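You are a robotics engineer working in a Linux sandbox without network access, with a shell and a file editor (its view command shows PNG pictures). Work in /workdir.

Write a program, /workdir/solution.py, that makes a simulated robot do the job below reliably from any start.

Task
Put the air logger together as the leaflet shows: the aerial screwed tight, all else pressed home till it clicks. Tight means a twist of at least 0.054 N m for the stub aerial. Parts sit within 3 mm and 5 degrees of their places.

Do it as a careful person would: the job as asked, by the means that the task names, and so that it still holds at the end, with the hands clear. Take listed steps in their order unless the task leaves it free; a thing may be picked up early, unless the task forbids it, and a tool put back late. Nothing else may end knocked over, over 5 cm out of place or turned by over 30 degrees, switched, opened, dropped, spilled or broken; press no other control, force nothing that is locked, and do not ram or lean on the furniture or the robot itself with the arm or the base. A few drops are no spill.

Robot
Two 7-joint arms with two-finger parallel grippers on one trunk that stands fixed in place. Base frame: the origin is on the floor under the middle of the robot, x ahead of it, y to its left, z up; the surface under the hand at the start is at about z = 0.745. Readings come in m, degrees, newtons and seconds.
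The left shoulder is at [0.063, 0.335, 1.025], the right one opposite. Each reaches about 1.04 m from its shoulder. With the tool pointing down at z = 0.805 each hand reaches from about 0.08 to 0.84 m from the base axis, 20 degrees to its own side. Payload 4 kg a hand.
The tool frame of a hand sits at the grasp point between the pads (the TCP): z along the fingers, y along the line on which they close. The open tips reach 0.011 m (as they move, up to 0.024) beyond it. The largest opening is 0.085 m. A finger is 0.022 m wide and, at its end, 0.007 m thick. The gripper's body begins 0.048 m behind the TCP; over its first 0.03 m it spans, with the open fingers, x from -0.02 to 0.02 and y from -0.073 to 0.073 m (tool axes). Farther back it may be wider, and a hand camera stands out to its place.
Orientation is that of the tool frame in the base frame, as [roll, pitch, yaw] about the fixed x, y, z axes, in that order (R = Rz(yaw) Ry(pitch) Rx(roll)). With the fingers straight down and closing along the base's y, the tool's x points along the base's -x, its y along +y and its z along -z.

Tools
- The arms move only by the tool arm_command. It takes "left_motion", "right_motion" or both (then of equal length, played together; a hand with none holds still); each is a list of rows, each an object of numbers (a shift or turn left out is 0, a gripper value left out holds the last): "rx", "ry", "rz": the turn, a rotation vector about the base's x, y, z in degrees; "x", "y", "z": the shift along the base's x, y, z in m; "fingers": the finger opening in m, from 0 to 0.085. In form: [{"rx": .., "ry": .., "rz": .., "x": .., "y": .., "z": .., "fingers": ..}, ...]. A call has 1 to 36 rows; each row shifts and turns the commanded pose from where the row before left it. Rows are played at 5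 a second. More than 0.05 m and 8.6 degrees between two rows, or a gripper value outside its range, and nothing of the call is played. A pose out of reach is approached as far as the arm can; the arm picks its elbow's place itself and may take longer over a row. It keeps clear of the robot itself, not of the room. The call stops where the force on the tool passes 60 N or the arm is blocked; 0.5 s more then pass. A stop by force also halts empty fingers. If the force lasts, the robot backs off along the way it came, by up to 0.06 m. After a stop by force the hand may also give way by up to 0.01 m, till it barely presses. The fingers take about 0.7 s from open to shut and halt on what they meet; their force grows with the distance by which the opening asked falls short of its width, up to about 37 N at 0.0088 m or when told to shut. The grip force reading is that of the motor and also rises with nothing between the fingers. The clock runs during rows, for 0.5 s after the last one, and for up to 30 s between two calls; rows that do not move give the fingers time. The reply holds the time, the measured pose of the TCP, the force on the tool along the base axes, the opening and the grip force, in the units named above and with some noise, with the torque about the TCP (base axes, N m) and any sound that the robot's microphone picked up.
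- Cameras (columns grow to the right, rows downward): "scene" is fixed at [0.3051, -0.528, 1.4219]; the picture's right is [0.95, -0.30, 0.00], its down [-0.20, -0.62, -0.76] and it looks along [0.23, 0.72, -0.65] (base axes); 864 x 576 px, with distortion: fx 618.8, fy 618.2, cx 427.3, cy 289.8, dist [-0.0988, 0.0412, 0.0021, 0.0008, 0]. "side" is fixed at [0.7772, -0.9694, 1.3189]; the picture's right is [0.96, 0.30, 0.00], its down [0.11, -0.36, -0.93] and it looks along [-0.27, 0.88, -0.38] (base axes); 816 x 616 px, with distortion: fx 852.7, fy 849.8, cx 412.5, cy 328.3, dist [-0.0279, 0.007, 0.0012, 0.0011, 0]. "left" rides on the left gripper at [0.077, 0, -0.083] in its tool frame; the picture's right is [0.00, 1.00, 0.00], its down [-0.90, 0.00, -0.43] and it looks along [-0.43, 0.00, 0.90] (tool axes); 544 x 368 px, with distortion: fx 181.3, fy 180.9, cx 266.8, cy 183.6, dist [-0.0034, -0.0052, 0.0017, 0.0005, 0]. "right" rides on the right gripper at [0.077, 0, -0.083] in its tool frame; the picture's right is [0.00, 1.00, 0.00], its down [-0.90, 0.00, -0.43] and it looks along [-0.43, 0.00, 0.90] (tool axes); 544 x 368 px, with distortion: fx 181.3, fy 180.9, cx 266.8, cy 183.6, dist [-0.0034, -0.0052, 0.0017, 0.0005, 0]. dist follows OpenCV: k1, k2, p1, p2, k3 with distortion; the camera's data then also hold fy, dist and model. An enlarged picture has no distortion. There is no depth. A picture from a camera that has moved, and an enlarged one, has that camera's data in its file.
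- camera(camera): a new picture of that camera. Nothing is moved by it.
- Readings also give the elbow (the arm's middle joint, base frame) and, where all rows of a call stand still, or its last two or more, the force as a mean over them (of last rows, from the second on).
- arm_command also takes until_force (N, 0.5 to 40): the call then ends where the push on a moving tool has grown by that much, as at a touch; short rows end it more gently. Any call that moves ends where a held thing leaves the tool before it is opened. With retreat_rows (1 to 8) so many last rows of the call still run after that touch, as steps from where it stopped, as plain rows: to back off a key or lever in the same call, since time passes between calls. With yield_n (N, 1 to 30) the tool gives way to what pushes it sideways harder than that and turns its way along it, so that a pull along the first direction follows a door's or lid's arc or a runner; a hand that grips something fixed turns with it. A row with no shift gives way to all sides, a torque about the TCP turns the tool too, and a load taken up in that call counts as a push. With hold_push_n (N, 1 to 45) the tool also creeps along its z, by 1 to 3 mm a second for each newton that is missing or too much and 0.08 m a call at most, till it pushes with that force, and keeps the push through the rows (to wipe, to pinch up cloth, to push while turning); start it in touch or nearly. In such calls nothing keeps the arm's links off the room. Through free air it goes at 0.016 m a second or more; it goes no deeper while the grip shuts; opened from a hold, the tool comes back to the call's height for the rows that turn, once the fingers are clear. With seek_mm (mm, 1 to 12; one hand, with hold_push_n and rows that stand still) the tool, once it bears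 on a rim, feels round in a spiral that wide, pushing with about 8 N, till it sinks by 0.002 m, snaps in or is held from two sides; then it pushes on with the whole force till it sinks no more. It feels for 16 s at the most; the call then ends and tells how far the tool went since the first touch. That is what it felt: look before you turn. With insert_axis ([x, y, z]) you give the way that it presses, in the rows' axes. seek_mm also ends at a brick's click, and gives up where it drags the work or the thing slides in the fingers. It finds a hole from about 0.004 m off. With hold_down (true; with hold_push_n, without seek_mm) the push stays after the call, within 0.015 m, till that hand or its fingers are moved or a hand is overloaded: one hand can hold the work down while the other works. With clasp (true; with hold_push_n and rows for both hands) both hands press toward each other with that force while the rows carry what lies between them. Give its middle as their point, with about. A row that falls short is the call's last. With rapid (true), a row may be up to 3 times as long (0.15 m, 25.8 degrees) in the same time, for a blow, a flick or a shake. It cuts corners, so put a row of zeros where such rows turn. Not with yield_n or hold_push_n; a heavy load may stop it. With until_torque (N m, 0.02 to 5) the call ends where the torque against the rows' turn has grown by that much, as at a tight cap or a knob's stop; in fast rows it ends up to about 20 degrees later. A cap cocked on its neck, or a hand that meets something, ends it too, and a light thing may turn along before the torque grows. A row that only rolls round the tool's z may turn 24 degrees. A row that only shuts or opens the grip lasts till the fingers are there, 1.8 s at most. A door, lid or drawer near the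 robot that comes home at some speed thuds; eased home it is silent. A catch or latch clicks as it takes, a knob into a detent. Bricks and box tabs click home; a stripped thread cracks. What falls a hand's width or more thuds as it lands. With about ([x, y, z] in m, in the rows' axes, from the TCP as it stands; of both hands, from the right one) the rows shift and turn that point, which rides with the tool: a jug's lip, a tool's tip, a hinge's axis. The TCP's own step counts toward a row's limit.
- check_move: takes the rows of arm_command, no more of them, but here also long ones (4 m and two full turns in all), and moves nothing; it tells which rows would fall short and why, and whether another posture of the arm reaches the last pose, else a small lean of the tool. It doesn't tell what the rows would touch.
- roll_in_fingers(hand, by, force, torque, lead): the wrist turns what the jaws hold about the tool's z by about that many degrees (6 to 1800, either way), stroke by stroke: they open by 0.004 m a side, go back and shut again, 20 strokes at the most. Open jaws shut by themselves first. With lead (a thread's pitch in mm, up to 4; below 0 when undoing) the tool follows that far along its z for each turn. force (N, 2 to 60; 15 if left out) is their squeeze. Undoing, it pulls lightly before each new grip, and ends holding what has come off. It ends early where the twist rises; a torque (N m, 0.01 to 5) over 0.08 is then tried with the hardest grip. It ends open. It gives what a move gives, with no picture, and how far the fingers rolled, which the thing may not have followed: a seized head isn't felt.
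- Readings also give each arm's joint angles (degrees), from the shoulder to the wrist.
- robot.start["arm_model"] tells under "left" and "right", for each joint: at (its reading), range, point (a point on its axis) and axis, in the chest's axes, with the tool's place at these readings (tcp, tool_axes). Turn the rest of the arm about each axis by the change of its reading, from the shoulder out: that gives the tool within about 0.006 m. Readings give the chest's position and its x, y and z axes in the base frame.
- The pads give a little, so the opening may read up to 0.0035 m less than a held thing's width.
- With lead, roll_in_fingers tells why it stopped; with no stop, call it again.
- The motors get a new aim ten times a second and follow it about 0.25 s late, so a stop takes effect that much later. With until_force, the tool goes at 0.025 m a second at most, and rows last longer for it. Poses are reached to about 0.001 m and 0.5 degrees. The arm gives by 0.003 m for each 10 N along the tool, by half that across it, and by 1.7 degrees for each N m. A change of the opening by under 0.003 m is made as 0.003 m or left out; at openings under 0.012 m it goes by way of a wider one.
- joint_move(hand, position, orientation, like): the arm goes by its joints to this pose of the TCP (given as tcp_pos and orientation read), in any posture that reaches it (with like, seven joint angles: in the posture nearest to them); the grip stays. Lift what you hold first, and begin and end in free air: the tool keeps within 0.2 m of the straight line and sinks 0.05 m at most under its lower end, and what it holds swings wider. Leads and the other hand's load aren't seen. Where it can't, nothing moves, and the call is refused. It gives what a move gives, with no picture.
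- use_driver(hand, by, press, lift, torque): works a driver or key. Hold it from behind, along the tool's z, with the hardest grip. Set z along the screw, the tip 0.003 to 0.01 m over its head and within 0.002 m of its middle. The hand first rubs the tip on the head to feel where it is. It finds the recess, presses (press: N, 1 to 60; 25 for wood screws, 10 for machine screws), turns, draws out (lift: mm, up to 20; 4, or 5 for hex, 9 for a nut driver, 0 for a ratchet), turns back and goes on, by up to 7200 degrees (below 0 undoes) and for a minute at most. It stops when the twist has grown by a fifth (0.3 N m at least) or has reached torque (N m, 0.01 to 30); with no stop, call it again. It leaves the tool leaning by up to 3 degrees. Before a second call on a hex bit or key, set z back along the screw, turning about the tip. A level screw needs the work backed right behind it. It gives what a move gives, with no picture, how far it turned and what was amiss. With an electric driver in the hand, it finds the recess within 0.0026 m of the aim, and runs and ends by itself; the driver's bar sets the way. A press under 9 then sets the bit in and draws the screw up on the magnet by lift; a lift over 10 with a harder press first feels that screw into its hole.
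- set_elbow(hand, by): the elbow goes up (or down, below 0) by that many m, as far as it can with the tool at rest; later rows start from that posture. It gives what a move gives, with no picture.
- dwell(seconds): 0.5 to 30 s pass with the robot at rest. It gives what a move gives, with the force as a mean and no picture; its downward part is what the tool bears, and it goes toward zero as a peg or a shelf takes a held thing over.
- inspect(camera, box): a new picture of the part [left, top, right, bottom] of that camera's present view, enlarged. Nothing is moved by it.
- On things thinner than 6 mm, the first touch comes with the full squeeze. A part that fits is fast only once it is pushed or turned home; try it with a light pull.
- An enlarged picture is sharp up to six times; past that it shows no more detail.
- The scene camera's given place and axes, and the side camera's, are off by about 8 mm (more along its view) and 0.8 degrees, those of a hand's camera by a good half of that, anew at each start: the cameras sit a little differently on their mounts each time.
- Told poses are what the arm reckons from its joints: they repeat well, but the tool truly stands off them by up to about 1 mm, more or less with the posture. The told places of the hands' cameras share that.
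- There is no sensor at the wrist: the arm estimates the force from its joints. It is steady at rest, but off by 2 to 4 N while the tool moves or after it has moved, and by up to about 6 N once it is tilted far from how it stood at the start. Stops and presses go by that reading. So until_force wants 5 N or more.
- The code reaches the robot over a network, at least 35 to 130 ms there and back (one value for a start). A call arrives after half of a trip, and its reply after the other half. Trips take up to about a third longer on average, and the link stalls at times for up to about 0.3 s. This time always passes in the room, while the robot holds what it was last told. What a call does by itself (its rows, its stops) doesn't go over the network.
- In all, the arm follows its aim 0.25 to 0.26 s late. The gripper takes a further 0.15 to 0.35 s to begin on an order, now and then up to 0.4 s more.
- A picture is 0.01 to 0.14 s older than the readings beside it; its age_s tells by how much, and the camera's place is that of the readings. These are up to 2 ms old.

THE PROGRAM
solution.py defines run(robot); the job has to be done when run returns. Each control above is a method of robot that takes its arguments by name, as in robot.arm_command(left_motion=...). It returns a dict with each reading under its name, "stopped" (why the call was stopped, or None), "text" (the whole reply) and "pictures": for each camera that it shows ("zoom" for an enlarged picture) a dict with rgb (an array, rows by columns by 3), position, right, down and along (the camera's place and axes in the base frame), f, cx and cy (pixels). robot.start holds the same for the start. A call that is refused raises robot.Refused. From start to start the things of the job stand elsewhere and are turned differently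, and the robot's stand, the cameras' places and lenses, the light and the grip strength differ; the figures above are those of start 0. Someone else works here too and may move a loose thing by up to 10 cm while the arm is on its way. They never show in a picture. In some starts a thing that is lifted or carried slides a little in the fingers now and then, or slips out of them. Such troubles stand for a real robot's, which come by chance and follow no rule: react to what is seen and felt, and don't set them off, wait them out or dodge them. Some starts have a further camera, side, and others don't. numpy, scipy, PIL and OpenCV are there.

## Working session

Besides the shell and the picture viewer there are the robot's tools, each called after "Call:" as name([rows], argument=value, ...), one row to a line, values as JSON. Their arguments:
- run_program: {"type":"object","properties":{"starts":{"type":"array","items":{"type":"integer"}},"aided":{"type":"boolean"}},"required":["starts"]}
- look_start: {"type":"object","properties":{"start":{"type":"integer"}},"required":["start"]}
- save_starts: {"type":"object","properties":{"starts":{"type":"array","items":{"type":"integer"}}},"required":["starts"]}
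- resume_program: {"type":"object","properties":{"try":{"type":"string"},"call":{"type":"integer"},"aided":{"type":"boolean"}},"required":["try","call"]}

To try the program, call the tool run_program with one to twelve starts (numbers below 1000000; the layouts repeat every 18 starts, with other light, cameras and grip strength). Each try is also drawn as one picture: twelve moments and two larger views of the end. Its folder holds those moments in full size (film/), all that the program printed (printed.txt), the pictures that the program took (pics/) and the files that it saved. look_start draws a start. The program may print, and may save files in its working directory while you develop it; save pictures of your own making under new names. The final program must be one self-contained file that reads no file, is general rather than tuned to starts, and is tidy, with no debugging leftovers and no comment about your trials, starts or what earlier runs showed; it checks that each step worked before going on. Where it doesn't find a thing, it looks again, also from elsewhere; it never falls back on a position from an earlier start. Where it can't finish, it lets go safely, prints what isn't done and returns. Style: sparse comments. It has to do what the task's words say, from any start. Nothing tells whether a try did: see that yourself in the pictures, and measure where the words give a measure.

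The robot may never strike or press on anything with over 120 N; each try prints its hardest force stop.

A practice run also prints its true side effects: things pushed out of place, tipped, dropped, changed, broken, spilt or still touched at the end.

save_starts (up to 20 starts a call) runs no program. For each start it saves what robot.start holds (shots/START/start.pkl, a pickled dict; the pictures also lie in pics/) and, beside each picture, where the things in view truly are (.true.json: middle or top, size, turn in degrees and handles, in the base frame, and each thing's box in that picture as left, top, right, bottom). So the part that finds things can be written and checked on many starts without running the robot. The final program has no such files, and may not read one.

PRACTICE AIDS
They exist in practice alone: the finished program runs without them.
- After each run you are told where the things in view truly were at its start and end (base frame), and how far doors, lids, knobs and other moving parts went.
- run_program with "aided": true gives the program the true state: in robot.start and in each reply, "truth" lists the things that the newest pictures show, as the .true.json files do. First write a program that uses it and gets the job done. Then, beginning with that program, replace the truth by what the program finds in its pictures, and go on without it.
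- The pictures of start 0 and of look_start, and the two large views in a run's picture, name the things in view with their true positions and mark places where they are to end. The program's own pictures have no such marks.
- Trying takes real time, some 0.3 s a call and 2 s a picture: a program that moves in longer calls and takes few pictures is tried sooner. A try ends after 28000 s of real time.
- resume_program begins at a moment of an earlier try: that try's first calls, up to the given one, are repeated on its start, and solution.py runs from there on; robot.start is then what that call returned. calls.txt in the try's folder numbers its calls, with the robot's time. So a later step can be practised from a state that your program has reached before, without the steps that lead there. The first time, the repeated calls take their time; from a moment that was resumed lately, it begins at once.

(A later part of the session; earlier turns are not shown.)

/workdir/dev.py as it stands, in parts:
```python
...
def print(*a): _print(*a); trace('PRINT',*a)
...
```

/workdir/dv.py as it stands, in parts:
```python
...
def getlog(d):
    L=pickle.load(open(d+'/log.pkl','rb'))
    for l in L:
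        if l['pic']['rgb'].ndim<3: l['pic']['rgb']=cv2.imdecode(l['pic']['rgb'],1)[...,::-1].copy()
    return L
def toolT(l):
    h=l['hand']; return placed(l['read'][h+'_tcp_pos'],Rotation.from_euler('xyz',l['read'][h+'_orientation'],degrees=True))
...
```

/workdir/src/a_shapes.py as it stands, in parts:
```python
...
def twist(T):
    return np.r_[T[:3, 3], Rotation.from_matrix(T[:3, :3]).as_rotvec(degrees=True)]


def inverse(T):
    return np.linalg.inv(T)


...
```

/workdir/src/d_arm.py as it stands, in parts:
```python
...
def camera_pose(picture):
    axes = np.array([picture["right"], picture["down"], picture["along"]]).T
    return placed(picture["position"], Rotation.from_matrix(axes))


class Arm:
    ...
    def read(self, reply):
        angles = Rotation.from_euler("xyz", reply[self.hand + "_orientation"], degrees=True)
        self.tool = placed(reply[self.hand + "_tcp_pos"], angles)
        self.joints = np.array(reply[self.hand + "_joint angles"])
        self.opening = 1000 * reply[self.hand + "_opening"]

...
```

```bash
cd /workdir; grep -v '^  \[' runs/011_start3/trace.txt | cut -c1-230
```

```text
discover base [504. 120.] 0.95 [503.56 119.81 749.3    0.03  -0.03 -33.31]
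calib view 0.9 [494.89 122.36 750.64  -0.01   0.21 -33.39]
calib view 0.83 [499.3  118.38 750.22  -0.18   0.09 -33.38]
calib view 0.82 [503.72 121.49 750.26  -0.15  -0.34 -33.42]
calib view 0.78 [501.05 126.65 750.03  -0.07  -0.46 -33.3 ]
calib [-0.92  1.    6.39 -0.05 -0.24 -0.1 ] [499.41 122.72 745.    -0.    -0.01 -33.4 ] 0.09816542410052648
discover cover [ 340. -150.] 0.38 [ 342.78 -136.62  745.05   -0.      0.    -99.15]
discover cover [ 340. -150.] 0.43 [ 342.41 -136.49  744.98   -0.      0.01  -99.17]
discover cover [ 344. -108.] 0.97 [ 348.81 -101.24  745.33   -0.04    0.15   80.86]
discover aerial holder [562. -80.] 0.62 [557.18 -75.75 744.98   0.06  -0.1    2.24]
discover aerial holder [562. -80.] 0.58 [557.87 -76.31 744.83  -0.11  -0.17   4.38]
discover aerial holder [ 332. -196.] 0.03 [ 352.1  -149.31  745.      0.      0.     -4.53]
discover aerial holder [ 332. -196.] 0.0 [ 332. -196.  745.    0.    0.    0.]
discover aerial holder [734. 446.] 0.23 [754.6  457.01 745.03   0.12   0.11  31.18]
discover aerial holder [734. 446.] 0.0 [734. 446. 745.   0.   0.   0.]
discover aerial holder [ 156. -180.] 0.23 [ 139.78 -168.21  745.      0.      0.     -0.29]
discover aerial holder [ 156. -180.] 0.12 [ 139.38 -197.88  745.     -0.     -0.     -0.19]
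discover battery [386. 334.] 0.99 [382.11 335.01 744.34   0.14   0.   -29.11]
discover dust sensor [336. 112.] 0.99 [332.77 111.43 744.98   0.03  -0.09   5.51]
discover inlet cap [534. 248.] 0.92 [529.7  249.21 745.21   0.01  -0.     1.23]
discover display [344.  32.] 0.87 [336.38  31.5  745.47   0.04  -0.06  67.11]
discover menu knob [ 526. -150.] 0.98 [ 520.13 -153.04  744.79   -0.05   -0.05   -2.  ]
discover gas sensor [384. 230.] 0.85 [374.02 231.98 745.06  -0.01  -0.03  -1.14]
discover aerial [730. 128.] 0.3 [714.76 147.94 745.03   0.05   0.01   1.58]
discover aerial [730. 128.] 0.39 [710.02 144.13 745.03  -0.39  -0.55   2.9 ]
discover aerial [ 684. -288.] 0.23 [ 658.93 -291.39  745.      0.01   -0.34    0.22]
discover aerial [ 684. -288.] 0.0 [ 684. -288.  745.    0.    0.    0.]
discover aerial [576. -46.] 0.27 [565.82 -65.13 745.01   0.21   0.22  -0.93]
discover aerial [576. -46.] 0.15 [571.57 -52.67 745.     0.01  -0.01  -0.16]
discover aerial [660.  78.] 0.33 [648.85  90.82 745.     0.07   0.32  -0.73]
discover aerial [660.  78.] 0.16 [658.2   89.74 745.02   0.     0.22  -0.3 ]
discover aerial holder [558. -74.] 0.72 [557.22 -75.63 744.46   0.05   0.07   2.18]
plan left (0.973729935567773, 0)
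recheck battery 0.99 [381.66 335.15 744.25   0.13  -0.12 -29.1 ] [-0.47 -0.1  -0.09  0.02 -0.12  0.01] true-est [ 0.36 -0.13  0.25] tilt 0
recheck battery 0.94 [381.95 334.89 745.2    0.17  -0.12 -29.21] [ 0.39 -0.08  0.95  0.04  0.   -0.11] true-est [ 0.07  0.13 -0.7 ] tilt 0
grip 1.0 [-0.85 -0.17 -0.03 -0.02 -0.13 -0.21] true-est [0.2  0.06 0.38] tilt 0
recheck base 0.85 [499.35 122.62 744.88  -0.01  -0.04 -33.52] [ 0.01 -0.11 -0.12  0.   -0.03 -0.12] true-est [-0.34  0.37  0.12] tilt 0
regauge (1.0, array([ 0.07, -0.5 , -0.3 , -0.  , -0.04,  0.02])) (1.0, array([ 0.13, -0.52, -0.44, -0.01,  0.41,  0.01])) true-est [ 0.44 -0.33 -0.72] tilt 0
recheck base 0.81 [499.18 122.37 745.15  -0.01  -0.07 -33.45] [-0.   -0.3   0.27  0.   -0.03  0.07] true-est [-0.16  0.62 -0.15] tilt 0
regauge (0.95, array([ 0.35,  0.37, -0.32, -0.02, -0.04, -0.01])) (0.97, array([ 0.45,  0.3 , -0.61, -0.06,  1.01, -0.03])) true-est [ 0.05  0.07 -0.84] tilt 0
before [ 0.95 -0.18  7.26  0.06 -0.08  0.03]
touch [ 0.13 -0.06  1.36  0.06 -0.28  0.03]
pushed [ 0.05 -0.2   0.16  0.06 -0.18  0.03]   snap
recheck base 0.8 [499.93 122.16 745.12   0.    -0.05 -33.34] [ 0.74  0.24 -0.03  0.01  0.02  0.11] true-est [ 0.09 -0.17 -0.12] tilt 0
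DONE battery   snap   seat err [0.08 0.11 0.  ] tilt 0
plan left (1.4809064025888337, 0)
recheck dust sensor 1.0 [332.99 111.36 744.69   0.03  -0.19   5.6 ] [ 0.21 -0.09 -0.28 -0.   -0.1   0.08] true-est [ 0.03 -0.35  0.26] tilt 0
recheck dust sensor 0.98 [333.05 111.52 745.38   0.04  -0.08   5.64] [0.07 0.15 0.68 0.02 0.12 0.04] true-est [-0.04 -0.51 -0.43] tilt 0
grip 0.98 [-0.45  0.05  0.27 -0.04  0.39 -0.03] true-est [-0.06 -0.23 -0.8 ] tilt 0
recheck base 0.79 [500.23 122.54 745.11  -0.    -0.06 -33.44] [ 0.05  0.47 -0.01 -0.   -0.01 -0.1 ] true-est [-0.21 -0.54 -0.11] tilt 0
regauge (0.72, array([ 0.93,  0.01,  0.89,  0.04,  0.29, -0.44])) (0.98, array([-0.04,  0.09,  2.31,  0.04,  0.15,  0.1 ])) true-est [-0.53  0.51 -2.62] tilt 0
recheck base 0.83 [499.91 122.39 745.09   0.01  -0.05 -33.38] [-0.19 -0.29 -0.02  0.01  0.01  0.06] true-est [ 0.11 -0.4  -0.09] tilt 0
regauge (0.97, array([-0.04,  0.06,  0.14, -0.  , -0.04, -0.06])) (0.97, array([-0.07,  0.06,  0.19, -0.01, -0.11, -0.06])) true-est [ 0.26  0.33 -1.05] tilt 0
before [ 0.11  0.14  6.92 -0.13  0.02  0.21]
touch [ 0.38 -0.28  1.42 -0.13  0.02  0.21]
pushed [ 0.07 -0.22  0.32 -0.03 -0.08  0.21]   snap
recheck base 0.82 [499.34 122.39 745.06   0.02  -0.05 -33.25] [-0.48 -0.32 -0.03  0.01  0.01  0.13] true-est [-0.32  0.61 -0.06] tilt 0
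DONE dust sensor   snap   seat err [ 0.52 -0.62  0.  ] tilt 0
plan left (2.187361745197223, 180)
recheck display 0.9 [336.16  31.55 746.21   0.07  -0.26  67.13] [-0.04  0.22  0.74 -0.08 -0.18  0.02] true-est [-0.13 -0.51 -0.81] tilt 0
recheck display 1.0 [336.14  31.27 746.5    0.23  -0.46  67.24] [-0.27 -0.09  0.29  0.02 -0.24  0.12] true-est [-0.09 -0.19 -1.1 ] tilt 0
grip 0.92 [ 0.49  0.3   0.18  0.2  -0.26  0.12] true-est [ 0.16 -0.27 -0.98] tilt 0
recheck base 0.76 [499.2  122.7  744.99   0.02  -0.02 -33.18] [-0.29  0.19 -0.07 -0.    0.02  0.07] true-est [-0.19  0.3   0.01] tilt 0
regauge (0.86, array([ 0.35,  0.11,  0.04, -0.02, -0.02,  0.14])) (0.86, array([ 0.34,  0.11,  0.05, -0.03, -0.04,  0.14])) true-est [ 0.34 -0.61 -1.44] tilt 0
recheck base 0.69 [499.32 122.49 744.94   0.03  -0.01 -33.24] [ 0.22 -0.11 -0.05  0.    0.02 -0.06] true-est [-0.32  0.52  0.06] tilt 0
regauge (0.76, array([-0.55, -0.19,  0.09,  0.01,  0.06, -0.03])) (0.77, array([-0.58, -0.19,  0.15,  0.04,  0.1 , -0.02])) true-est [ 0.25  0.06 -1.35] tilt 0
before [ 0.48 -0.38  6.91 -0.13 -0.02  0.06]
touch [ 0.4  -0.44  4.51 -0.13 -0.02  0.06]
pushed [ 0.43 -0.24  4.11 -0.13 -0.52  0.05]   
recheck base 0.77 [499.56 122.23 745.05   0.06   0.01 -33.37] [ 0.34 -0.09  0.11  0.02  0.03 -0.13] true-est [-0.56 -0.2  -0.05] tilt 0
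DONE display      seat err [0.47 0.28 1.  ] tilt 0
plan left (0.05815618040361319, 345)
recheck gas sensor 0.85 [373.96 231.93 745.24  -0.04  -0.12  -1.12] [-0.06 -0.06  0.18 -0.03 -0.09  0.02] true-est [ 0.06  0.07 -0.29] tilt 0
recheck gas sensor 0.92 [374.21 231.97 745.69  -0.07  -0.12   0.33] [ 0.25  0.05  0.44 -0.02 -0.01  1.45] true-est [-0.19  0.02 -0.74] tilt 0
grip 0.97 [ 0.15 -0.01  0.71 -0.17 -0.09  1.24] true-est [-0.15  0.34 -1.22] tilt 0
recheck base 0.79 [499.91 122.1  745.08   0.06   0.05 -33.34] [ 0.36  0.09  0.03 -0.01  0.03  0.03] true-est [-0.92 -0.07 -0.08] tilt 0
regauge (0.91, array([ 0.16,  0.44,  0.02,  0.  , -0.08,  0.  ])) (0.91, array([ 0.18,  0.44, -0.02,  0.01, -0.23, -0.  ])) true-est [-0.79 -0.41 -1.  ] tilt 0
recheck base 0.69 [499.43 122.25 745.19   0.05   0.06 -33.36] [-0.49 -0.14  0.11 -0.01  0.01 -0.02] true-est [-0.44 -0.22 -0.19] tilt 0
regauge (0.8, array([-0.34,  0.09, -0.29,  0.01,  0.06, -0.01])) (0.54, array([-2.55,  0.11,  3.42,  0.03,  2.38, -0.01])) true-est [-0.22 -0.   -0.99] tilt 0
before [   0.77    0.33    7.02   -0.02    0.29 -163.79]
touch [   0.47    0.41    1.92    0.27    0.25 -163.89]
pushed [   1.49    0.43   -1.68    0.72    0.33 -163.79]   snap
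recheck base 0.7 [499.49 122.16 745.21   0.05   0.04 -33.43] [ 0.1  -0.04  0.02  0.   -0.01 -0.08] true-est [-0.5  -0.14 -0.21] tilt 0
DONE gas sensor   snap   seat err [-0.3  -0.36  0.  ] tilt 0
plan left (1.4329690929934373, 180)
recheck cover 1.0 [ 349.3  -101.1   745.79    0.      0.09   80.77] [ 0.21 -0.46  0.47  0.   -0.06 -0.09] true-est [-0.31  0.09 -0.89] tilt 0
recheck cover 0.99 [ 349.14 -101.11  745.81    0.      0.08   80.76] [-0.03  0.15  0.02 -0.01 -0.01 -0.01] true-est [-0.15  0.1  -0.91] tilt 0
grip 0.99 [ 0.05  0.22 -0.61  0.05  0.05  0.13] true-est [ 0.59  0.11 -0.95] tilt 0
recheck base 0.78 [499.43 122.11 745.26  -0.02  -0.02 -33.33] [-0.02 -0.07  0.05 -0.05 -0.08  0.11] true-est [-0.43 -0.13 -0.26] tilt 0
regauge (0.97, array([ 0.2 , -0.68, -0.21, -0.01,  0.01,  0.01])) (0.97, array([ 0.19, -0.68, -0.29, -0.04,  0.01,  0.01])) true-est [-0.2   0.41 -0.56] tilt 0
regauge (0.95, array([ 0.11,  0.36, -0.05, -0.01,  0.01,  0.01])) (0.95, array([ 0.1 ,  0.36, -0.07, -0.03,  0.02,  0.01])) true-est [ 0.39 -0.44 -1.21] tilt 0
before [-0.97  0.13 42.95  0.08  0.2   0.03]
touch [-0.43  0.39  2.15  0.08  0.2  -0.07]
pushed [-0.36  0.17  0.95  0.08  0.1   0.03]   snap
recheck base 0.96 [498.85 123.56 745.86   0.01   0.02 -33.25] [-1.28  0.88  0.6   0.01  0.05  0.08] true-est [ 0.15 -0.55 -0.86] tilt 0
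DONE cover   snap   seat err [ 0. -0.  0.] tilt 0
plan left (0.11861162628773059, 345)
recheck inlet cap 0.96 [529.71 249.32 745.9    0.    -0.01   1.85] [ 0.02  0.11  0.69 -0.01 -0.01  0.61] true-est [ 0.29 -0.32 -0.9 ] tilt 0
recheck inlet cap 1.0 [530.   249.21 746.44  -0.02   0.15   3.08] [ 0.29 -0.13  0.54 -0.03  0.16  1.23] true-est [-0.02 -0.21 -1.44] tilt 0
grip 0.81 [-0.46  0.38  0.22  0.08  0.25 -0.05] true-est [-0.25  0.49 -1.88] tilt 0
recheck base 0.99 [498.68 123.06 746.03  -0.01  -0.03 -33.24] [ 0.14 -0.51  0.17 -0.   -0.06  0.01] true-est [ 0.33 -0.07 -1.03] tilt 0
regauge (0.8, array([-0.46,  0.64,  0.26,  0.  ,  0.08, -0.  ])) (0.8, array([-0.89,  0.63,  0.97,  0.02, -0.87, -0.03])) true-est [-0.21 -0.07 -1.22] tilt 0
recheck base 0.99 [498.86 123.41 746.07  -0.02  -0.07 -33.23] [-0.04  0.39  0.04  0.   -0.04  0.01] true-est [ 0.16 -0.42 -1.07] tilt 0
regauge (0.84, array([ 0.14, -0.36, -0.04,  0.01, -0.04,  0.02])) (0.84, array([ 0.01, -0.36,  0.2 ,  0.03, -0.62,  0.07])) true-est [-0.57 -0.08 -0.76] tilt 0
before [ 0.45 -0.19  9.51 -0.04  0.3  15.06]
touch [ 0.05  0.04  2.31 -0.04  0.3  15.06]
pushed [ 0.6  -0.38  1.1  -0.26  0.13 15.06]   snap
recheck base 0.98 [498.39 123.65 745.98  -0.01  -0.08 -33.27] [-0.52 -0.06 -0.09  0.01 -0.01 -0.04] true-est [-0.36  0.34 -0.98] tilt 0
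DONE inlet cap   snap   seat err [-0.03  0.22  1.  ] tilt 0
plan left (0.481430998148223, 330)
recheck menu knob 0.83 [ 519.32 -151.95  744.78   -0.09   -0.03   -0.37] [-0.85  1.06 -0.   -0.05  0.03  1.62] true-est [ 0.68 -0.06  0.32] tilt 0
recheck menu knob 0.81 [ 519.51 -152.12  745.04   -0.12   -0.01   -5.47] [ 0.19 -0.17  0.25 -0.03  0.02 -5.1 ] true-est [0.49 0.1  0.06] tilt 0
grip 0.78 [ 0.07 -0.02  0.81 -0.08 -0.34  1.24] true-est [ 0.37 -0.27 -0.67] tilt 1
recheck base 1.0 [498.72 123.85 745.99   0.02  -0.06 -33.27] [0.16 0.35 0.01 0.02 0.03 0.  ] true-est [-0.69  0.15 -0.99] tilt 0
regauge (0.77, array([ 0.28,  0.37,  0.3 , -0.02, -0.03,  0.02])) (0.9, array([-0.05,  0.37,  0.69, -0.07,  0.96,  0.13])) true-est [-0.22 -0.04 -0.17] tilt 1
recheck base 0.99 [498.48 123.98 746.08   0.05  -0.02 -33.29] [-0.27 -0.03  0.09  0.02  0.05 -0.03] true-est [-0.46  0.04 -1.08] tilt 0
regauge (0.81, array([-0.67, -0.26, -0.12, -0.02,  0.01,  0.02])) (0.87, array([-0.44, -0.2 , -0.37, -0.05,  0.49, -0.1 ])) true-est [-1.07  1.09  0.98] tilt 1
before [   0.67   -0.07   14.24   -0.1    -0.34 -148.92]
touch [  -0.11    0.     -0.66   -0.1    -0.34 -148.92]
pushed [   1.49   -0.07   -3.95    0.55   -0.52 -148.92]   snap
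recheck base 1.0 [497.22 124.84 746.08   0.08   0.03 -33.18] [-1.52  0.04 -0.    0.01  0.06  0.11] true-est [-0.23  0.19 -1.08] tilt 0
DONE menu knob   snap   seat err [ 0.11 -0.87  0.  ] tilt 0
plan left (0.11674725567433104, 315)
recheck aerial 0.96 [557.01 -75.15 750.56   0.05   0.11   6.2 ] [-0.19  0.49  0.1  -0.    0.04  4.03] true-est [ 0.91 -0.82  0.44] tilt 0
recheck aerial 0.88 [557.03 -75.26 751.     0.14   0.14   6.63] [ 0.   -0.11  0.44  0.09  0.03  0.43] true-est [ 0.87 -0.65  0.  ] tilt 0
grip 1.0 [ 0.8  -0.57  0.52  0.05 -0.07  0.73] true-est [ 0.28 -0.38 -0.72] tilt 0
recheck base 0.99 [496.9  124.62 745.91   0.09  -0.01 -33.18] [-0.15 -0.36 -0.17  0.02 -0.03 -0.  ] true-est [ 0.12  0.41 -0.91] tilt 0
regauge (1.0, array([-0.14,  0.06, -0.01, -0.01, -0.02, -0.01])) (1.0, array([ 0.28,  0.07, -0.53, -0.04, -0.63, -0.02])) true-est [ 0.08 -0.38 -0.93] tilt 0
recheck base 0.97 [496.81 124.61 746.01   0.15  -0.02 -33.19] [-0.07 -0.05  0.1   0.05  0.   -0.01] true-est [ 0.21  0.44 -1.01] tilt 0
regauge (0.68, array([ 0.42, -0.22,  0.03, -0.02, -0.04, -0.01])) (0.72, array([ 0.08, -0.19,  0.64,  0.09, -0.28, -0.02])) true-est [-0.01 -0.34 -1.1 ] tilt 0
before [ 0.01 -0.82  9.76 -0.03  0.14 45.73]
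PRINT real 486 cpu 26 pictures 101
```

```bash
cd /workdir; grep -B3 -A3 'hold_push' runs/011_start3/trace.txt | grep '^  \[' | cut -c1-330 | head -24; tail -12 runs/011_start3/trace.txt | cut -c1-250; tail -4 runs/011_start3/calls.txt | cut -c1-200
```

```text
  [90] 139s assemble/fit l [453.6 152.4 783. ] [-179.9, -0.3, -33.2] o=42.0 F=[0.4, 1.2, 5.9] {'until_force': 8}   {"left joints allow a turn about the tool's z of": [220.0, -240.0]}
  [91] 142s assemble/fit l [453.5 152.3 781.8] [-179.9, -0.2, -33.2] o=42.0 F=[-6.1, 5.0, 29.9] {'hold_push_n': 30}   {"left joints allow a turn about the tool's z of": [220.0, -240.0], 'heard': 'snap'}
  [92] 144s fit/fingers l [454.6 152.2 781.9] [-179.9, -0.1, -33.2] o=50.8 F=[0.4, 1.4, -0.2]    {"left joints allow a turn about the tool's z of": [220.0, -240.0]}
  [93] 145s assemble/fit l [453.2 152.7 813.6] [-179.8, -0.1, -33.2] o=50.8 F=[-0.7, 0.1, -2.3]    {"left joints allow a turn about the tool's z of": [220.0, -240.0]}
  [112] 166s assemble/fit l [485.4 131.8 786.6] [179.9, -0.3, -33.1] o=36.0 F=[-1.1, 1.0, 6.1] {'until_force': 8}   {"left joints allow a turn about the tool's z of": [220.0, -240.0]}
  [113] 169s assemble/fit l [485.1 132.  785.5] [-180.0, -0.4, -33.1] o=36.0 F=[-6.9, 4.3, 28.6] {'hold_push_n': 30}   {"left joints allow a turn about the tool's z of": [220.0, -240.0], 'heard': 'snap'}
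  [114] 171s fit/fingers l [484.3 132.1 785.6] [-180.0, -0.3, -33.1] o=44.9 F=[0.3, 0.6, 0.2]    {"left joints allow a turn about the tool's z of": [220.0, -240.0]}
  [115] 172s assemble/fit l [484.8 132.3 815.7] [180.0, -0.4, -33.1] o=44.9 F=[1.2, 1.4, -1.3]    {"left joints allow a turn about the tool's z of": [220.0, -240.0]}
  [134] 204s assemble/fit l [517.3 110.1 789.2] [-179.7, -0.2, 146.8] o=26.0 F=[0.7, 1.3, 0.0] {'until_force': 8}  STOP stopped in row 4 (left hand): the force on the tool changed by as much as was asked; the commanded pose now li {"left joints allow a turn about the tool's z of": [360.0, -50.0]}
  [135] 206s assemble/fit l [517.2 110.4 788.8] [-179.7, 0.3, 146.8] o=26.0 F=[-9.1, 6.3, 29.5] {'hold_push_n': 30}   {"left joints allow a turn about the tool's z of": [360.0, -50.0]}
  [136] 208s fit/fingers l [517.3 110.4 788.8] [-179.7, 0.3, 146.8] o=33.7 F=[0.4, 1.1, -1.1]    {"left joints allow a turn about the tool's z of": [360.0, -50.0]}
  [137] 209s assemble/fit l [517.5 109.7 817.7] [-179.8, -0.1, 146.8] o=33.7 F=[1.3, 2.0, -1.7]    {"left joints allow a turn about the tool's z of": [360.0, -50.0]}
  [156] 243s assemble/fit l [543.9  92.8 785.3] [179.9, 0.2, 146.5] o=16.3 F=[-0.9, 0.9, 6.0] {'until_force': 8}   {"left joints allow a turn about the tool's z of": [360.0, -40.0]}
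  [157] 246s assemble/fit l [544.6  92.3 781.7] [179.8, 0.5, 146.6] o=16.3 F=[-6.7, 4.6, 30.4] {'hold_push_n': 30}   {"left joints allow a turn about the tool's z of": [360.0, -50.0], 'heard': 'snap'}
  [158] 247s fit/fingers l [545.1  92.2 781.1] [179.7, 0.4, 146.6] o=24.8 F=[-0.1, 1.7, -0.6]    {"left joints allow a turn about the tool's z of": [360.0, -40.0]}
  [159] 249s assemble/fit l [542.8  93.2 809.6] [-179.8, 0.2, 146.6] o=24.8 F=[1.3, 2.7, -1.1]    {"left joints allow a turn about the tool's z of": [360.0, -40.0]}
  [177] 290s assemble/fit l [499.6 122.6 781. ] [-180.0, -0.1, 146.5] o=58.0 F=[0.8, 1.5, -0.6] {'until_force': 8}  STOP stopped in row 17 (left hand): the force on the tool changed by as much as was asked; the commanded pose now l {"left joints allow a turn about the tool's z of": [360.0, -50.0]}
  [178] 293s assemble/fit l [499.5 122.4 779.8] [-180.0, 0.0, 146.6] o=58.0 F=[-7.2, 5.7, 30.4] {'hold_push_n': 30}   {"left joints allow a turn about the tool's z of": [360.0, -50.0], 'heard': 'snap'}
  [179] 294s fit/fingers l [500.  122.2 778.8] [-180.0, 0.0, 146.6] o=66.5 F=[1.4, 2.6, -1.3]    {"left joints allow a turn about the tool's z of": [360.0, -50.0]}
  [180] 296s assemble/fit l [499.9 122.6 808.9] [-180.0, 0.0, 146.6] o=66.5 F=[-0.6, 1.6, -2.1]    {"left joints allow a turn about the tool's z of": [360.0, -50.0]}
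  [199] 320s assemble/fit l [484.6 132.9 807.1] [179.9, 0.0, -33.1] o=26.9 F=[2.3, 0.5, 1.0] {'until_force': 8}  STOP stopped in row 5 (left hand): the force on the tool changed by as much as was asked; the commanded pose now li {"left joints allow a turn about the tool's z of": [220.0, -240.0]}
  [200] 323s assemble/fit l [484.8 132.4 805.9] [179.7, -0.2, -33.1] o=26.9 F=[-5.4, 4.8, 30.2] {'hold_push_n': 30}   {"left joints allow a turn about the tool's z of": [220.0, -240.0], 'heard': 'snap'}
  [201] 324s fit/fingers l [485.  132.2 805.8] [179.7, -0.1, -33.1] o=35.2 F=[2.3, 1.5, -0.6]    {"left joints allow a turn about the tool's z of": [220.0, -240.0]}
  [202] 326s assemble/fit l [484.9 133.4 836. ] [179.7, -0.2, -33.1] o=35.2 F=[0.2, 0.6, -0.3]    {"left joints allow a turn about the tool's z of": [220.0, -240.0]}
grip 1.0 [ 0.8  -0.57  0.52  0.05 -0.07  0.73] true-est [ 0.28 -0.38 -0.72] tilt 0
  [234] 376s fetch/pick l [556.5 -74.6 810.3] [180.0, 0.1, -38.5] o=12.1 F=[0.2, 1.0, -1.9]    {"left joints allow a turn about the tool's z of": [190.0, -200.0]}
  [235] 377s pick/rise l [556.5 -75.1 898.1] [180.0, 0.2, -38.5] o=12.1 F=[0.6, 0.6, -1.7]    {"left joints allow a turn about the tool's z of": [190.0, -200.0]}
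  [236] 381s fit/travel l [431.2 167.8 893.7] [-179.8, 0.2, -33.2] o=12.1 F=[1.9, -0.3, -0.4]  q=[ 39  24  21 108 -11  50  20]  
recheck base 0.99 [496.9  124.62 745.91   0.09  -0.01 -33.18] [-0.15 -0.36 -0.17  0.02 -0.03 -0.  ] true-est [ 0.12  0.41 -0.91] tilt 0
regauge (1.0, array([-0.14,  0.06, -0.01, -0.01, -0.02, -0.01])) (1.0, array([ 0.28,  0.07, -0.53, -0.04, -0.63, -0.02])) true-est [ 0.08 -0.38 -0.93] tilt 0
  [239] 382s assemble/fit l [430.8 167.8 832.9] [180.0, 0.1, -33.2] o=12.1 F=[2.1, 0.4, -1.3]    {"left joints allow a turn about the tool's z of": [230.0, -250.0]}
recheck base 0.97 [496.81 124.61 746.01   0.15  -0.02 -33.19] [-0.07 -0.05  0.1   0.05  0.   -0.01] true-est [ 0.21  0.44 -1.01] tilt 0
regauge (0.68, array([ 0.42, -0.22,  0.03, -0.02, -0.04, -0.01])) (0.72, array([ 0.08, -0.19,  0.64,  0.09, -0.28, -0.02])) true-est [-0.01 -0.34 -1.1 ] tilt 0
  [242] 384s assemble/fit l [429.9 166.9 827.6] [180.0, 0.1, -33.2] o=12.1 F=[1.0, 1.5, -1.4]    {"left joints allow a turn about the tool's z of": [230.0, -250.0]}
before [ 0.01 -0.82  9.76 -0.03  0.14 45.73]
PRINT real 486 cpu 26 pictures 101
239 382.4 s arm_command
240 382.4 s inspect
241 382.8 s inspect
242 383.8 s arm_command
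```

```bash
cd /workdir; cat > exp/t11.py <<'E'
exec(open('/workdir/dv.py').read().split("if __name__")[0])
L=getlog('runs/011_start3')
for l in L[-30:]:
    print(l['n'],l['who'][-2:],toolT(l)[:3,3],twist(inverse(toolT(l))@camera_pose(l['pic'])),l['pic'].get('age_s'))
print(L[-1]['read'], [k for k in L[-1]['pic']])
E
python exp/t11.py; grep -E '^  \[(12[5-9]|13[0-7])\]' runs/011_start3/trace.txt | cut -c1-130; python dv.py 011 122-138
```

```text
163 ['look', 'look'] [ 349.3 -100.9  895.1] [ 76.82  -0.05 -83.7  -19.97 -19.98  88.29] 0.037
165 ['look', 'look'] [ 349.5 -101.   805.7] [ 77.22   0.22 -83.57 -20.05 -20.01  88.33] 0.031
168 ['look', 'look'] [ 349.6 -101.2  773.7] [ 76.87   0.25 -83.6  -19.95 -19.97  88.34] 0.019
172 ['look', 'look'] [452.6  50.9 883.1] [ 76.95  -0.33 -83.87 -20.   -19.94  88.31] 0.031
173 ['regauge', 'look'] [452.6  50.9 883.1] [ 77.06  -0.53 -83.87 -20.   -19.93  88.34] 0.024
175 ['regauge', 'look'] [499.9 122.4 843.7] [ 77.2   -0.14 -83.87 -20.01 -19.93  88.35] 0.041
181 ['look', 'look'] [499.9 122.6 808.9] [ 76.94   0.06 -83.6  -20.06 -19.97  88.32] 0.046
184 ['look', 'look'] [530.1 249.4 894.7] [ 76.62   0.04 -83.73 -19.92 -19.99  88.33] 0.049
186 ['look', 'look'] [529.3 249.2 797.8] [ 77.03  -0.26 -83.77 -19.99 -19.93  88.36] 0.036
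189 ['look', 'look'] [530.7 249.2 777.4] [ 76.88  -0.48 -83.7  -19.97 -19.96  88.29] 0.045
193 ['look', 'look'] [484.2 132.9 887. ] [ 76.58   0.29 -83.67 -20.03 -19.96  88.29] 0.037
194 ['regauge', 'look'] [484.2 132.9 887. ] [ 76.64   0.02 -83.47 -20.05 -19.96  88.25] 0.027
196 ['look', 'look'] [484.3 132.7 818.5] [ 76.72  -0.09 -84.   -19.89 -19.98  88.32] 0.024
197 ['regauge', 'look'] [484.3 132.7 818.5] [ 76.78  -0.01 -84.   -19.89 -19.99  88.31] 0.027
203 ['look', 'look'] [484.9 133.4 836. ] [ 76.77   0.01 -83.73 -20.01 -19.96  88.27] 0.026
206 ['look', 'look'] [ 520.4 -153.   894.8] [ 76.26   0.04 -83.4  -19.94 -20.01  88.29] 0.02
208 ['look', 'look'] [ 519.  -152.3  796.7] [ 76.9   -0.12 -83.64 -19.98 -19.94  88.36] 0.016
211 ['look', 'look'] [ 519.7 -151.7  772.1] [ 76.84  -0.06 -83.77 -19.91 -19.99  88.31] 0.045
215 ['look', 'look'] [558.1  83.6 882.9] [ 76.8    0.23 -83.37 -19.95 -19.98  88.37] 0.041
216 ['regauge', 'look'] [558.1  83.6 882.9] [ 76.85   0.32 -83.17 -19.93 -19.97  88.37] 0.027
218 ['look', 'look'] [558.1  84.5 827. ] [ 77.08  -0.12 -83.67 -20.11 -19.97  88.32] 0.025
219 ['regauge', 'look'] [558.1  84.5 827. ] [ 76.94  -0.14 -83.77 -20.11 -19.97  88.32] 0.031
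225 ['look', 'look'] [557.9  84.7 830.3] [ 76.77   0.29 -83.7  -19.99 -19.92  88.34] 0.041
228 ['look', 'look'] [557.2 -76.1 917. ] [ 76.79  -0.24 -83.5  -20.01 -19.99  88.32] 0.037
230 ['look', 'look'] [556.4 -75.2 864.4] [ 76.73  -0.22 -83.87 -19.95 -19.99  88.32] 0.044
233 ['look', 'look'] [556.9 -75.1 789.5] [ 77.16  -0.16 -83.73 -20.01 -20.01  88.32] 0.042
237 ['look', 'look'] [431.2 167.8 893.7] [ 77.03  -0.1  -83.77 -19.99 -20.01  88.28] 0.031
238 ['regauge', 'look'] [431.2 167.8 893.7] [ 77.03  -0.1  -83.77 -20.   -20.03  88.29] 0.047
240 ['look', 'look'] [430.8 167.8 832.9] [ 76.96  -0.14 -83.33 -19.92 -20.01  88.35] 0.031
241 ['regauge', 'look'] [430.8 167.8 832.9] [ 76.96  -0.14 -83.33 -19.91 -20.01  88.34] 0.043
{'left_tcp_pos': [0.4308, 0.1678, 0.8329], 'left_orientation': [180.0, 0.1, -33.2], 'left_force': [2.1, 0.4, -1.3], 'left_torque': [-0.02, 0.13, 0.17], 'left_opening': 0.0121, 'left_finger_force': 37.6, 'left_joint angles': [36.5, 30.5, 18.1, 112.2, -14.3, 39.4, 23.7], 'left_elbow': [0.237, 0.2068, 1.3859], "left joints allow a turn about the tool's z of": [230.0, -250.0], 'left_mean force': [1.87, 0.59, -0.68]} ['position', 'right', 'down', 'along', 'f', 'cx', 'cy', 'age_s', 'rgb']
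  [125] 184s fetch/pick l [335.6  30.7 798.5] [-179.8, 0.3, -112.9] o=26.0 F=[0.0, 0.4, -1.3]    {"left joints allow a turn about 
  [126] 185s pick/rise l [336.   31.4 891.9] [-179.8, 0.3, -112.8] o=26.0 F=[1.8, 0.7, -1.3]    {"left joints allow a turn about t
  [127] 198s fit/travel l [516.5 110.4 886.5] [-179.7, -0.2, 146.3] o=26.0 F=[0.5, 1.6, -1.2]  q=[  38   36   21   88  -15   59 -1
  [130] 200s assemble/fit l [517.2 111.2 796.5] [-179.7, -0.1, 146.8] o=26.0 F=[0.4, 0.4, -1.3]    {"left joints allow a turn abou
  [133] 202s assemble/fit l [517.4 110.1 791.6] [-179.7, -0.2, 146.8] o=26.0 F=[0.8, 1.1, -0.5]    {"left joints allow a turn abou
  [134] 204s assemble/fit l [517.3 110.1 789.2] [-179.7, -0.2, 146.8] o=26.0 F=[0.7, 1.3, 0.0] {'until_force': 8}  STOP stopped in
  [135] 206s assemble/fit l [517.2 110.4 788.8] [-179.7, 0.3, 146.8] o=26.0 F=[-9.1, 6.3, 29.5] {'hold_push_n': 30}   {"left joint
  [136] 208s fit/fingers l [517.3 110.4 788.8] [-179.7, 0.3, 146.8] o=33.7 F=[0.4, 1.1, -1.1]    {"left joints allow a turn about 
  [137] 209s assemble/fit l [517.5 109.7 817.7] [-179.8, -0.1, 146.8] o=33.7 F=[1.3, 2.0, -1.7]    {"left joints allow a turn abou
```

View /workdir/pics/m.png

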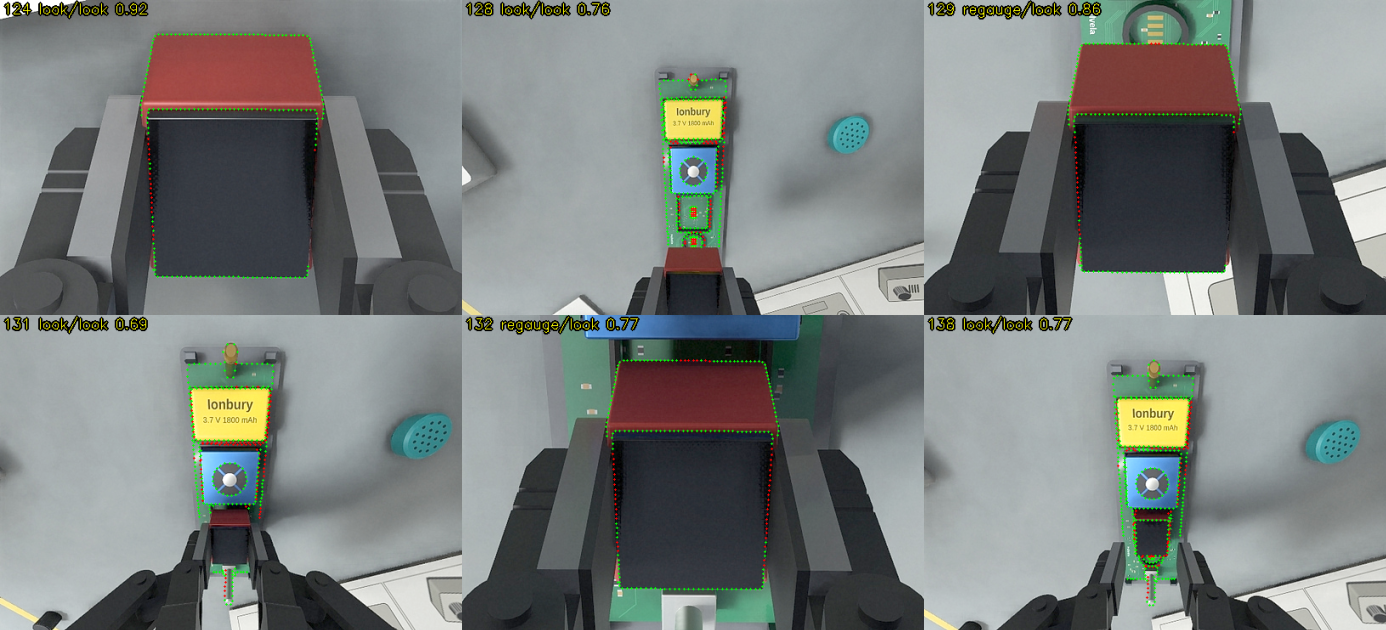

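```bash
cd /workdir; cat > solution.py <<'E'
import numpy as np
np.set_printoptions(precision=2,suppress=True,linewidth=200)
def run(robot):
    print([k for k in robot.start if k!='text'][:40])
    P=lambda r: np.array(r['left_tcp_pos'])*1000
    p0=P(robot.start); aim=np.zeros(3)
    def mv(d,n=1,rest=0,**o):
        nonlocal aim
        aim+=d; r=robot.arm_command(left_motion=[dict(zip('xyz',(np.array(d)/n/1000).tolist()))]*n+[{}]*rest,**o)
        s=[P(r)-p0-aim]
        for t in (0.5,0.5,1.5): s.append(P(robot.dwell(seconds=t))-p0-aim)
        print(d,n,rest,*s)
    mv([0,0,0]); mv([0,0,30],2,1); mv([0,0,-20],2,1); mv([0,0,-5],1,1); mv([0,0,-2],1,1); mv([0.5,0,0],1,1); mv([0.5,0,0],1,1); mv([0,0.5,0],1,1); mv([0,0.5,0],1,1)
    mv([-1,-1,0],1,1); mv([0,0,10],1,1); mv([0,0,-2],2,0); mv([0,0,-2],2,0); mv([0,0,-2],2,0); mv([0,0,-2],2,0); mv([0,0,-2],2,0)
    mv([0,0,10],1,1)
    for i in range(10):
        aim+=[0,0,-1]; r=robot.arm_command(left_motion=[dict(z=-0.001)]); print(P(r)-p0-aim,r['left_orientation'])
E
```

```text
(no output)
```

Call:
resume_program(try="011_start3", call=242, aided=true)

```text
start 3: the program ran to its end; ended at 479 s after 78 calls; force stops 0; side effects: aq aerial is still touched; picture: runs/012_start3/film.png
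truly, at the start (base frame, m): logger base middle [0.499, 0.123, 0.768], turned -33.0 degrees; battery pack middle [0.382, 0.335, 0.753], turned -29.0 degrees; dust sensor middle [0.333, 0.111, 0.753], turned -174.0 degrees; display module middle [0.336, 0.031, 0.757], turned -113.0 degrees; gas sensor middle [0.374, 0.232, 0.754], turned 40.0 degrees; logger cover middle [0.349, -0.101, 0.759], turned 81.0 degrees; inlet cap middle [0.53, 0.249, 0.753], turned -75.0 degrees; menu knob middle [0.52, -0.152, 0.753], turned 147.0 degrees; stub aerial middle [0.558, -0.076, 0.79], turned 92.0 degrees; aerial holder middle [0.558, -0.076, 0.752], turned -88.0 degrees; air logger leaflet middle [0.757, 0.23, 0.878], turned -101.0 degrees
truly, at the end (base frame, m): logger base middle [0.497, 0.125, 0.768], turned -33.0 degrees; battery pack middle [0.451, 0.155, 0.761], turned -33.0 degrees; dust sensor middle [0.482, 0.134, 0.761], turned 147.0 degrees; display module middle [0.515, 0.113, 0.765], turned 147.0 degrees; gas sensor middle [0.541, 0.096, 0.762], turned -163.0 degrees; logger cover middle [0.497, 0.125, 0.765], turned -33.0 degrees; inlet cap middle [0.482, 0.134, 0.782], turned -96.0 degrees; menu knob middle [0.557, 0.085, 0.788], turned -29.0 degrees; stub aerial middle [0.431, 0.167, 0.831], turned 98.0 degrees; aerial holder middle [0.558, -0.076, 0.752], turned -88.0 degrees; air logger leaflet middle [0.757, 0.23, 0.878], turned -101.0 degrees; steel thumb nut middle [0.495, -0.458, 0.849], turned -90.0 degrees; fan guard middle [0.495, -0.5, 0.839], turned -90.0 degrees; dust filter middle [0.495, -0.5, 0.831], turned -90.0 degrees; steel thumb nut middle [0.495, -0.542, 0.849], turned -90.0 degrees; fan shroud middle [0.495, -0.5, 0.822], turned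 -90.0 degrees
['stopped', 'clock', 'left_tcp_pos', 'left_orientation', 'left_force', 'left_torque', 'left_opening', 'left_finger_force', 'left_joint angles', 'left_elbow', 'right_tcp_pos', 'right_orientation', 'right_force', 'right_torque', 'right_opening', 'right_finger_force', 'right_joint angles', 'right_elbow', "left joints allow a turn about the tool's z of", 'chest position', 'chest axes', 'truth', 'pictures', 'arm_model']
[0, 0, 0] 1 0 [0.1 0.  0. ] [0.1 0.  0. ] [0.1 0.  0. ] [0.1 0.  0. ]
[0, 0, 30] 2 1 [0.  0.5 0.7] [-0.1  0.6  0.3] [-0.1  0.6  0.4] [-0.1  0.6  0.4]
[0, 0, -20] 2 1 [-0.1  0.4  0.5] [0.  0.3 0.3] [0.  0.3 0.4] [0.  0.3 0.4]
[0, 0, -5] 1 1 [ 0.   0.1 -0.3] [ 0.1  0.1 -0.1] [ 0.1  0.1 -0.1] [ 0.1  0.1 -0.1]
[0, 0, -2] 1 1 [ 0.   0.1 -0.5] [ 0.2  0.  -0.3] [ 0.2  0.1 -0.3] [ 0.2  0.1 -0.3]
[0.5, 0, 0] 1 1 [-0.3  0.1 -0.3] [-0.3  0.1 -0.3] [-0.3  0.1 -0.3] [-0.3  0.1 -0.3]
[0.5, 0, 0] 1 1 [0.2 0.8 0.7] [0.  0.8 0.6] [0.  0.8 0.6] [0.  0.8 0.6]
[0, 0.5, 0] 1 1 [0.  0.3 0.6] [0.  0.3 0.6] [0.  0.3 0.6] [0.  0.3 0.6]
[0, 0.5, 0] 1 1 [ 0.  -0.2  0.6] [ 0.  -0.2  0.6] [ 0.  -0.2  0.6] [ 0.  -0.2  0.6]
[-1, -1, 0] 1 1 [-0.1  0.1  0.5] [0.  0.2 0.4] [0.  0.2 0.4] [0.  0.2 0.4]
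[0, 0, 10] 1 1 [-0.2  0.5  0.4] [-0.3  0.5  0.2] [-0.3  0.5  0.2] [-0.3  0.5  0.2]
[0, 0, -2] 2 0 [ 0.   0.6 -0.1] [0.  0.6 0.1] [0.  0.6 0.1] [0.  0.6 0.1]
[0, 0, -2] 2 0 [0.3 0.4 0.6] [0.3 0.4 0.6] [0.3 0.4 0.6] [0.3 0.4 0.6]
[0, 0, -2] 2 0 [0.3 0.3 0.3] [0.4 0.2 0.6] [0.4 0.2 0.5] [0.4 0.2 0.5]
[0, 0, -2] 2 0 [ 0.4  0.3 -0.1] [0.6 0.3 0.2] [0.5 0.3 0.1] [0.5 0.3 0.1]
[0, 0, -2] 2 0 [ 0.4  0.1 -0.2] [0.6 0.1 0. ] [0.5 0.1 0. ] [0.6 0.1 0. ]
[0, 0, 10] 1 1 [0.3 0.4 0.1] [ 0.2  0.5 -0.2] [ 0.2  0.5 -0.1] [ 0.2  0.5 -0.1]
[ 0.3  0.3 -0.1] [180.0, 0.1, -33.2]
[0.2 0.4 0.7] [180.0, 0.1, -33.2]
[0.3 0.4 0.6] [180.0, 0.1, -33.2]
[-0.1  0.6  0.5] [180.0, 0.1, -33.2]
[0.1 0.7 0.4] [180.0, 0.1, -33.2]
[0.  0.7 0.2] [180.0, 0.1, -33.2]
[-0.2  0.6  0.2] [180.0, 0.1, -33.2]
[-0.2  0.6 -0.2] [180.0, 0.1, -33.2]
[-0.1  0.7 -0.2] [180.0, 0.1, -33.2]
[ 0.3 -0.2 -0.1] [180.0, 0.1, -33.2]
```

```bash
cd /workdir; cat > exp/head.py <<'E'
import numpy as np, cv2
np.set_printoptions(precision=2,suppress=True,linewidth=200)
def say(tag,r):
    t={x['name']:x for x in r.get('truth') or []}
    ex={k:v for k,v in r.items() if v and not k.startswith(('left_','right_','chest','stopped','left joints')) and k not in('pictures','text','truth','clock')}
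    print(tag,r['clock'],np.array(r['left_tcp_pos'])*1000,r['left_orientation'],'o',r['left_opening'],'F',r['left_force'],'T',r['left_torque'],r['stopped'] or '',ex or '',
          [(t[n]['foot_top_z'][0],t[n]['yaw'],t[n]['tilt']) for n in('stub aerial','logger base') if n in t])
    return r
def tr(robot):
    r=robot.inspect(camera='left',box=[172,100,372,300]); t={x['name']:x for x in r.get('truth') or []}
    print('   truth',[(t[n]['centre'],t[n]['foot_top_z'][0],t[n]['yaw'],t[n]['tilt']) for n in('stub aerial','logger base') if n in t])
E
cp exp/head.py solution.py; cat >> solution.py <<'E'
def run(robot):
    say('xy',robot.arm_command(left_motion=[dict(x=.0004,y=.0007),{}]))
    say('down',robot.arm_command(left_motion=[dict(z=-.001)]*14,until_force=6)); tr(robot)
    for i in range(4):
        r=say('roll',robot.roll_in_fingers(hand='left',by=360,force=15,torque=0.07,lead=0.8)); tr(robot)
        if i==0: print(r['text'][:1500])
E
```

```text
(no output)
```

Call:
resume_program(try="011_start3", call=242, aided=true)

```text
start 3: the program ran to its end; ended at 511 s after 11 calls; force stops 0; side effects: none; picture: runs/013_start3/film.png
truly, at the start (base frame, m): logger base middle [0.499, 0.123, 0.768], turned -33.0 degrees; battery pack middle [0.382, 0.335, 0.753], turned -29.0 degrees; dust sensor middle [0.333, 0.111, 0.753], turned -174.0 degrees; display module middle [0.336, 0.031, 0.757], turned -113.0 degrees; gas sensor middle [0.374, 0.232, 0.754], turned 40.0 degrees; logger cover middle [0.349, -0.101, 0.759], turned 81.0 degrees; inlet cap middle [0.53, 0.249, 0.753], turned -75.0 degrees; menu knob middle [0.52, -0.152, 0.753], turned 147.0 degrees; stub aerial middle [0.558, -0.076, 0.79], turned 92.0 degrees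; aerial holder middle [0.558, -0.076, 0.752], turned -88.0 degrees; air logger leaflet middle [0.757, 0.23, 0.878], turned -101.0 degrees
truly, at the end (base frame, m): logger base middle [0.498, 0.131, 0.768], turned -33.0 degrees; display module middle [0.517, 0.119, 0.765], turned 147.0 degrees; gas sensor middle [0.543, 0.103, 0.762], turned -162.0 degrees; logger cover middle [0.498, 0.131, 0.765], turned -33.0 degrees; inlet cap middle [0.483, 0.141, 0.782], turned -96.0 degrees; menu knob middle [0.559, 0.092, 0.788], turned -29.0 degrees; stub aerial middle [0.433, 0.173, 0.819], turned 98.0 degrees; aerial holder middle [0.558, -0.076, 0.752], turned -88.0 degrees; air logger leaflet middle [0.757, 0.23, 0.878], turned -101.0 degrees; steel thumb nut middle [0.495, -0.458, 0.849], turned -90.0 degrees; fan guard middle [0.495, -0.5, 0.839], turned -90.0 degrees; dust filter middle [0.495, -0.5, 0.831], turned -90.0 degrees; steel thumb nut middle [0.495, -0.542, 0.849], turned -90.0 degrees; fan shroud middle [0.495, -0.5, 0.822], turned -90.0 degrees; file server middle [0.495, -0.5, 0.797], turned -90.0 degrees; clogged fan middle [0.385, -0.67, 0.755], turned -90.0 degrees
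xy 384.8 [431.1 167.7 827.7] [180.0, 0.1, -33.2] o 0.0121 F [0.9, 2.1, -1.6] T [-0.27, 0.14, 0.02]   [(0.789, 97.0, 0), (0.745, -33.0, 0)]
down 387.1 [430.8 168.1 822.4] [180.0, 0.1, -33.2] o 0.0121 F [0.3, 2.0, -1.0] T [-0.25, -0.07, 0.2] stopped in row 9 (left hand): the force on the tool changed by as much as was asked; the commanded pose now lies on the row's line, as far along as the tool got  [(0.784, 97.0, 0), (0.745, -33.0, 0)]
   truth [([0.431, 0.168, 0.823], 0.784, 97.0, 0), ([0.497, 0.125, 0.768], 0.745, -33.0, 0)]
roll 409.2 [431.1 169.3 821.7] [-179.9, 0.0, 146.6] o 0.0189 F [1.3, 0.1, -0.7] T [0.02, 0.15, 0.01]  {'fingers rolled': 360.0, 'strokes': 3} [(0.783, 98.0, 0), (0.745, -34.0, 0)]
   truth [([0.432, 0.169, 0.822], 0.783, 98.0, 0), ([0.496, 0.124, 0.768], 0.745, -34.0, 0)]
clock: 409.2
left_tcp_pos: [0.4311, 0.1693, 0.8217]
left_orientation: [-179.9, 0.0, 146.6]
left_force: [1.3, 0.1, -0.7]
left_mean force: [1.09, 0.04, -0.93]
left_torque: [0.02, 0.15, 0.01]
left_opening: 0.0189
left_finger_force: 0.0
left_joint angles: [-10.4, 42.9, -51.1, 111.2, 45.1, 48.4, 147.9]
left_elbow: [0.3369, 0.3888, 1.3358]
right_tcp_pos: [0.2401, -0.39, 1.0599]
right_orientation: [-179.9, 0.2, 0.1]
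right_force: [-1.3, -1.7, -0.2]
right_mean force: [-1.38, -1.61, -0.28]
right_torque: [0.3, -0.36, -0.25]
right_opening: 0.0852
right_finger_force: 0.1
right_joint angles: [-45.0, -17.0, -17.4, 116.7, -5.1, 79.8, 29.3]
right_elbow: [-0.032, -0.2459, 1.4271]
chest position: [-0.0001, 0.0001, 1.0248]
chest axes: [[1.0, 0.0, 0.0], [0.0, 1.0, 0.0], [0.0, 0.0, 1.0]]
fingers rolled: 360.0
strokes: 3
roll 440.4 [431.6 170.8 821.3] [-179.9, 0.1, 146.5] o 0.0189 F [-0.2, 2.2, -1.3] T [-0.21, 0.07, -0.05]  {'fingers rolled': 360.0, 'strokes': 3} [(0.782, 98.0, 0), (0.745, -33.0, 0)]
   truth [([0.433, 0.17, 0.821], 0.782, 98.0, 0), ([0.498, 0.127, 0.768], 0.745, -33.0, 0)]
roll 471.9 [430.6 171.4 820. ] [179.9, -0.1, 146.3] o 0.0189 F [1.1, 1.9, 0.4] T [-0.29, 0.22, 0.05]  {'fingers rolled': 360.0, 'strokes': 3} [(0.781, 98.0, 0), (0.745, -32.0, 0)]
   truth [([0.432, 0.171, 0.82], 0.781, 98.0, 0), ([0.497, 0.129, 0.768], 0.745, -32.0, 0)]
roll 510.8 [430.5 171.8 818.7] [179.8, 0.4, -152.8] o 0.0189 F [0.7, 1.9, -0.1] T [-0.26, 0.2, -0.08] the twist at the wrist rose to the torque asked for {'fingers rolled': 323.0, 'strokes': 4} [(0.78, 98.0, 0), (0.745, -33.0, 0)]
   truth [([0.433, 0.173, 0.819], 0.78, 98.0, 0), ([0.498, 0.131, 0.768], 0.745, -33.0, 0)]
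```

```bash
cd /workdir; cp exp/head.py solution.py; cat >> solution.py <<'E'
def run(robot):
    print([x for x in robot.start['truth'] if 'aerial' in x['name']])
    for tq in (0.07,0.1,0.14,0.2,0.3):
        r=say('roll %.2f'%tq,robot.roll_in_fingers(hand='left',by=40,force=15,torque=tq,lead=1)); tr(robot)
E
tail -3 runs/013_start3/calls.txt
```

```text
251 471.9 s inspect
252 510.8 s roll_in_fingers
253 510.8 s inspect
```

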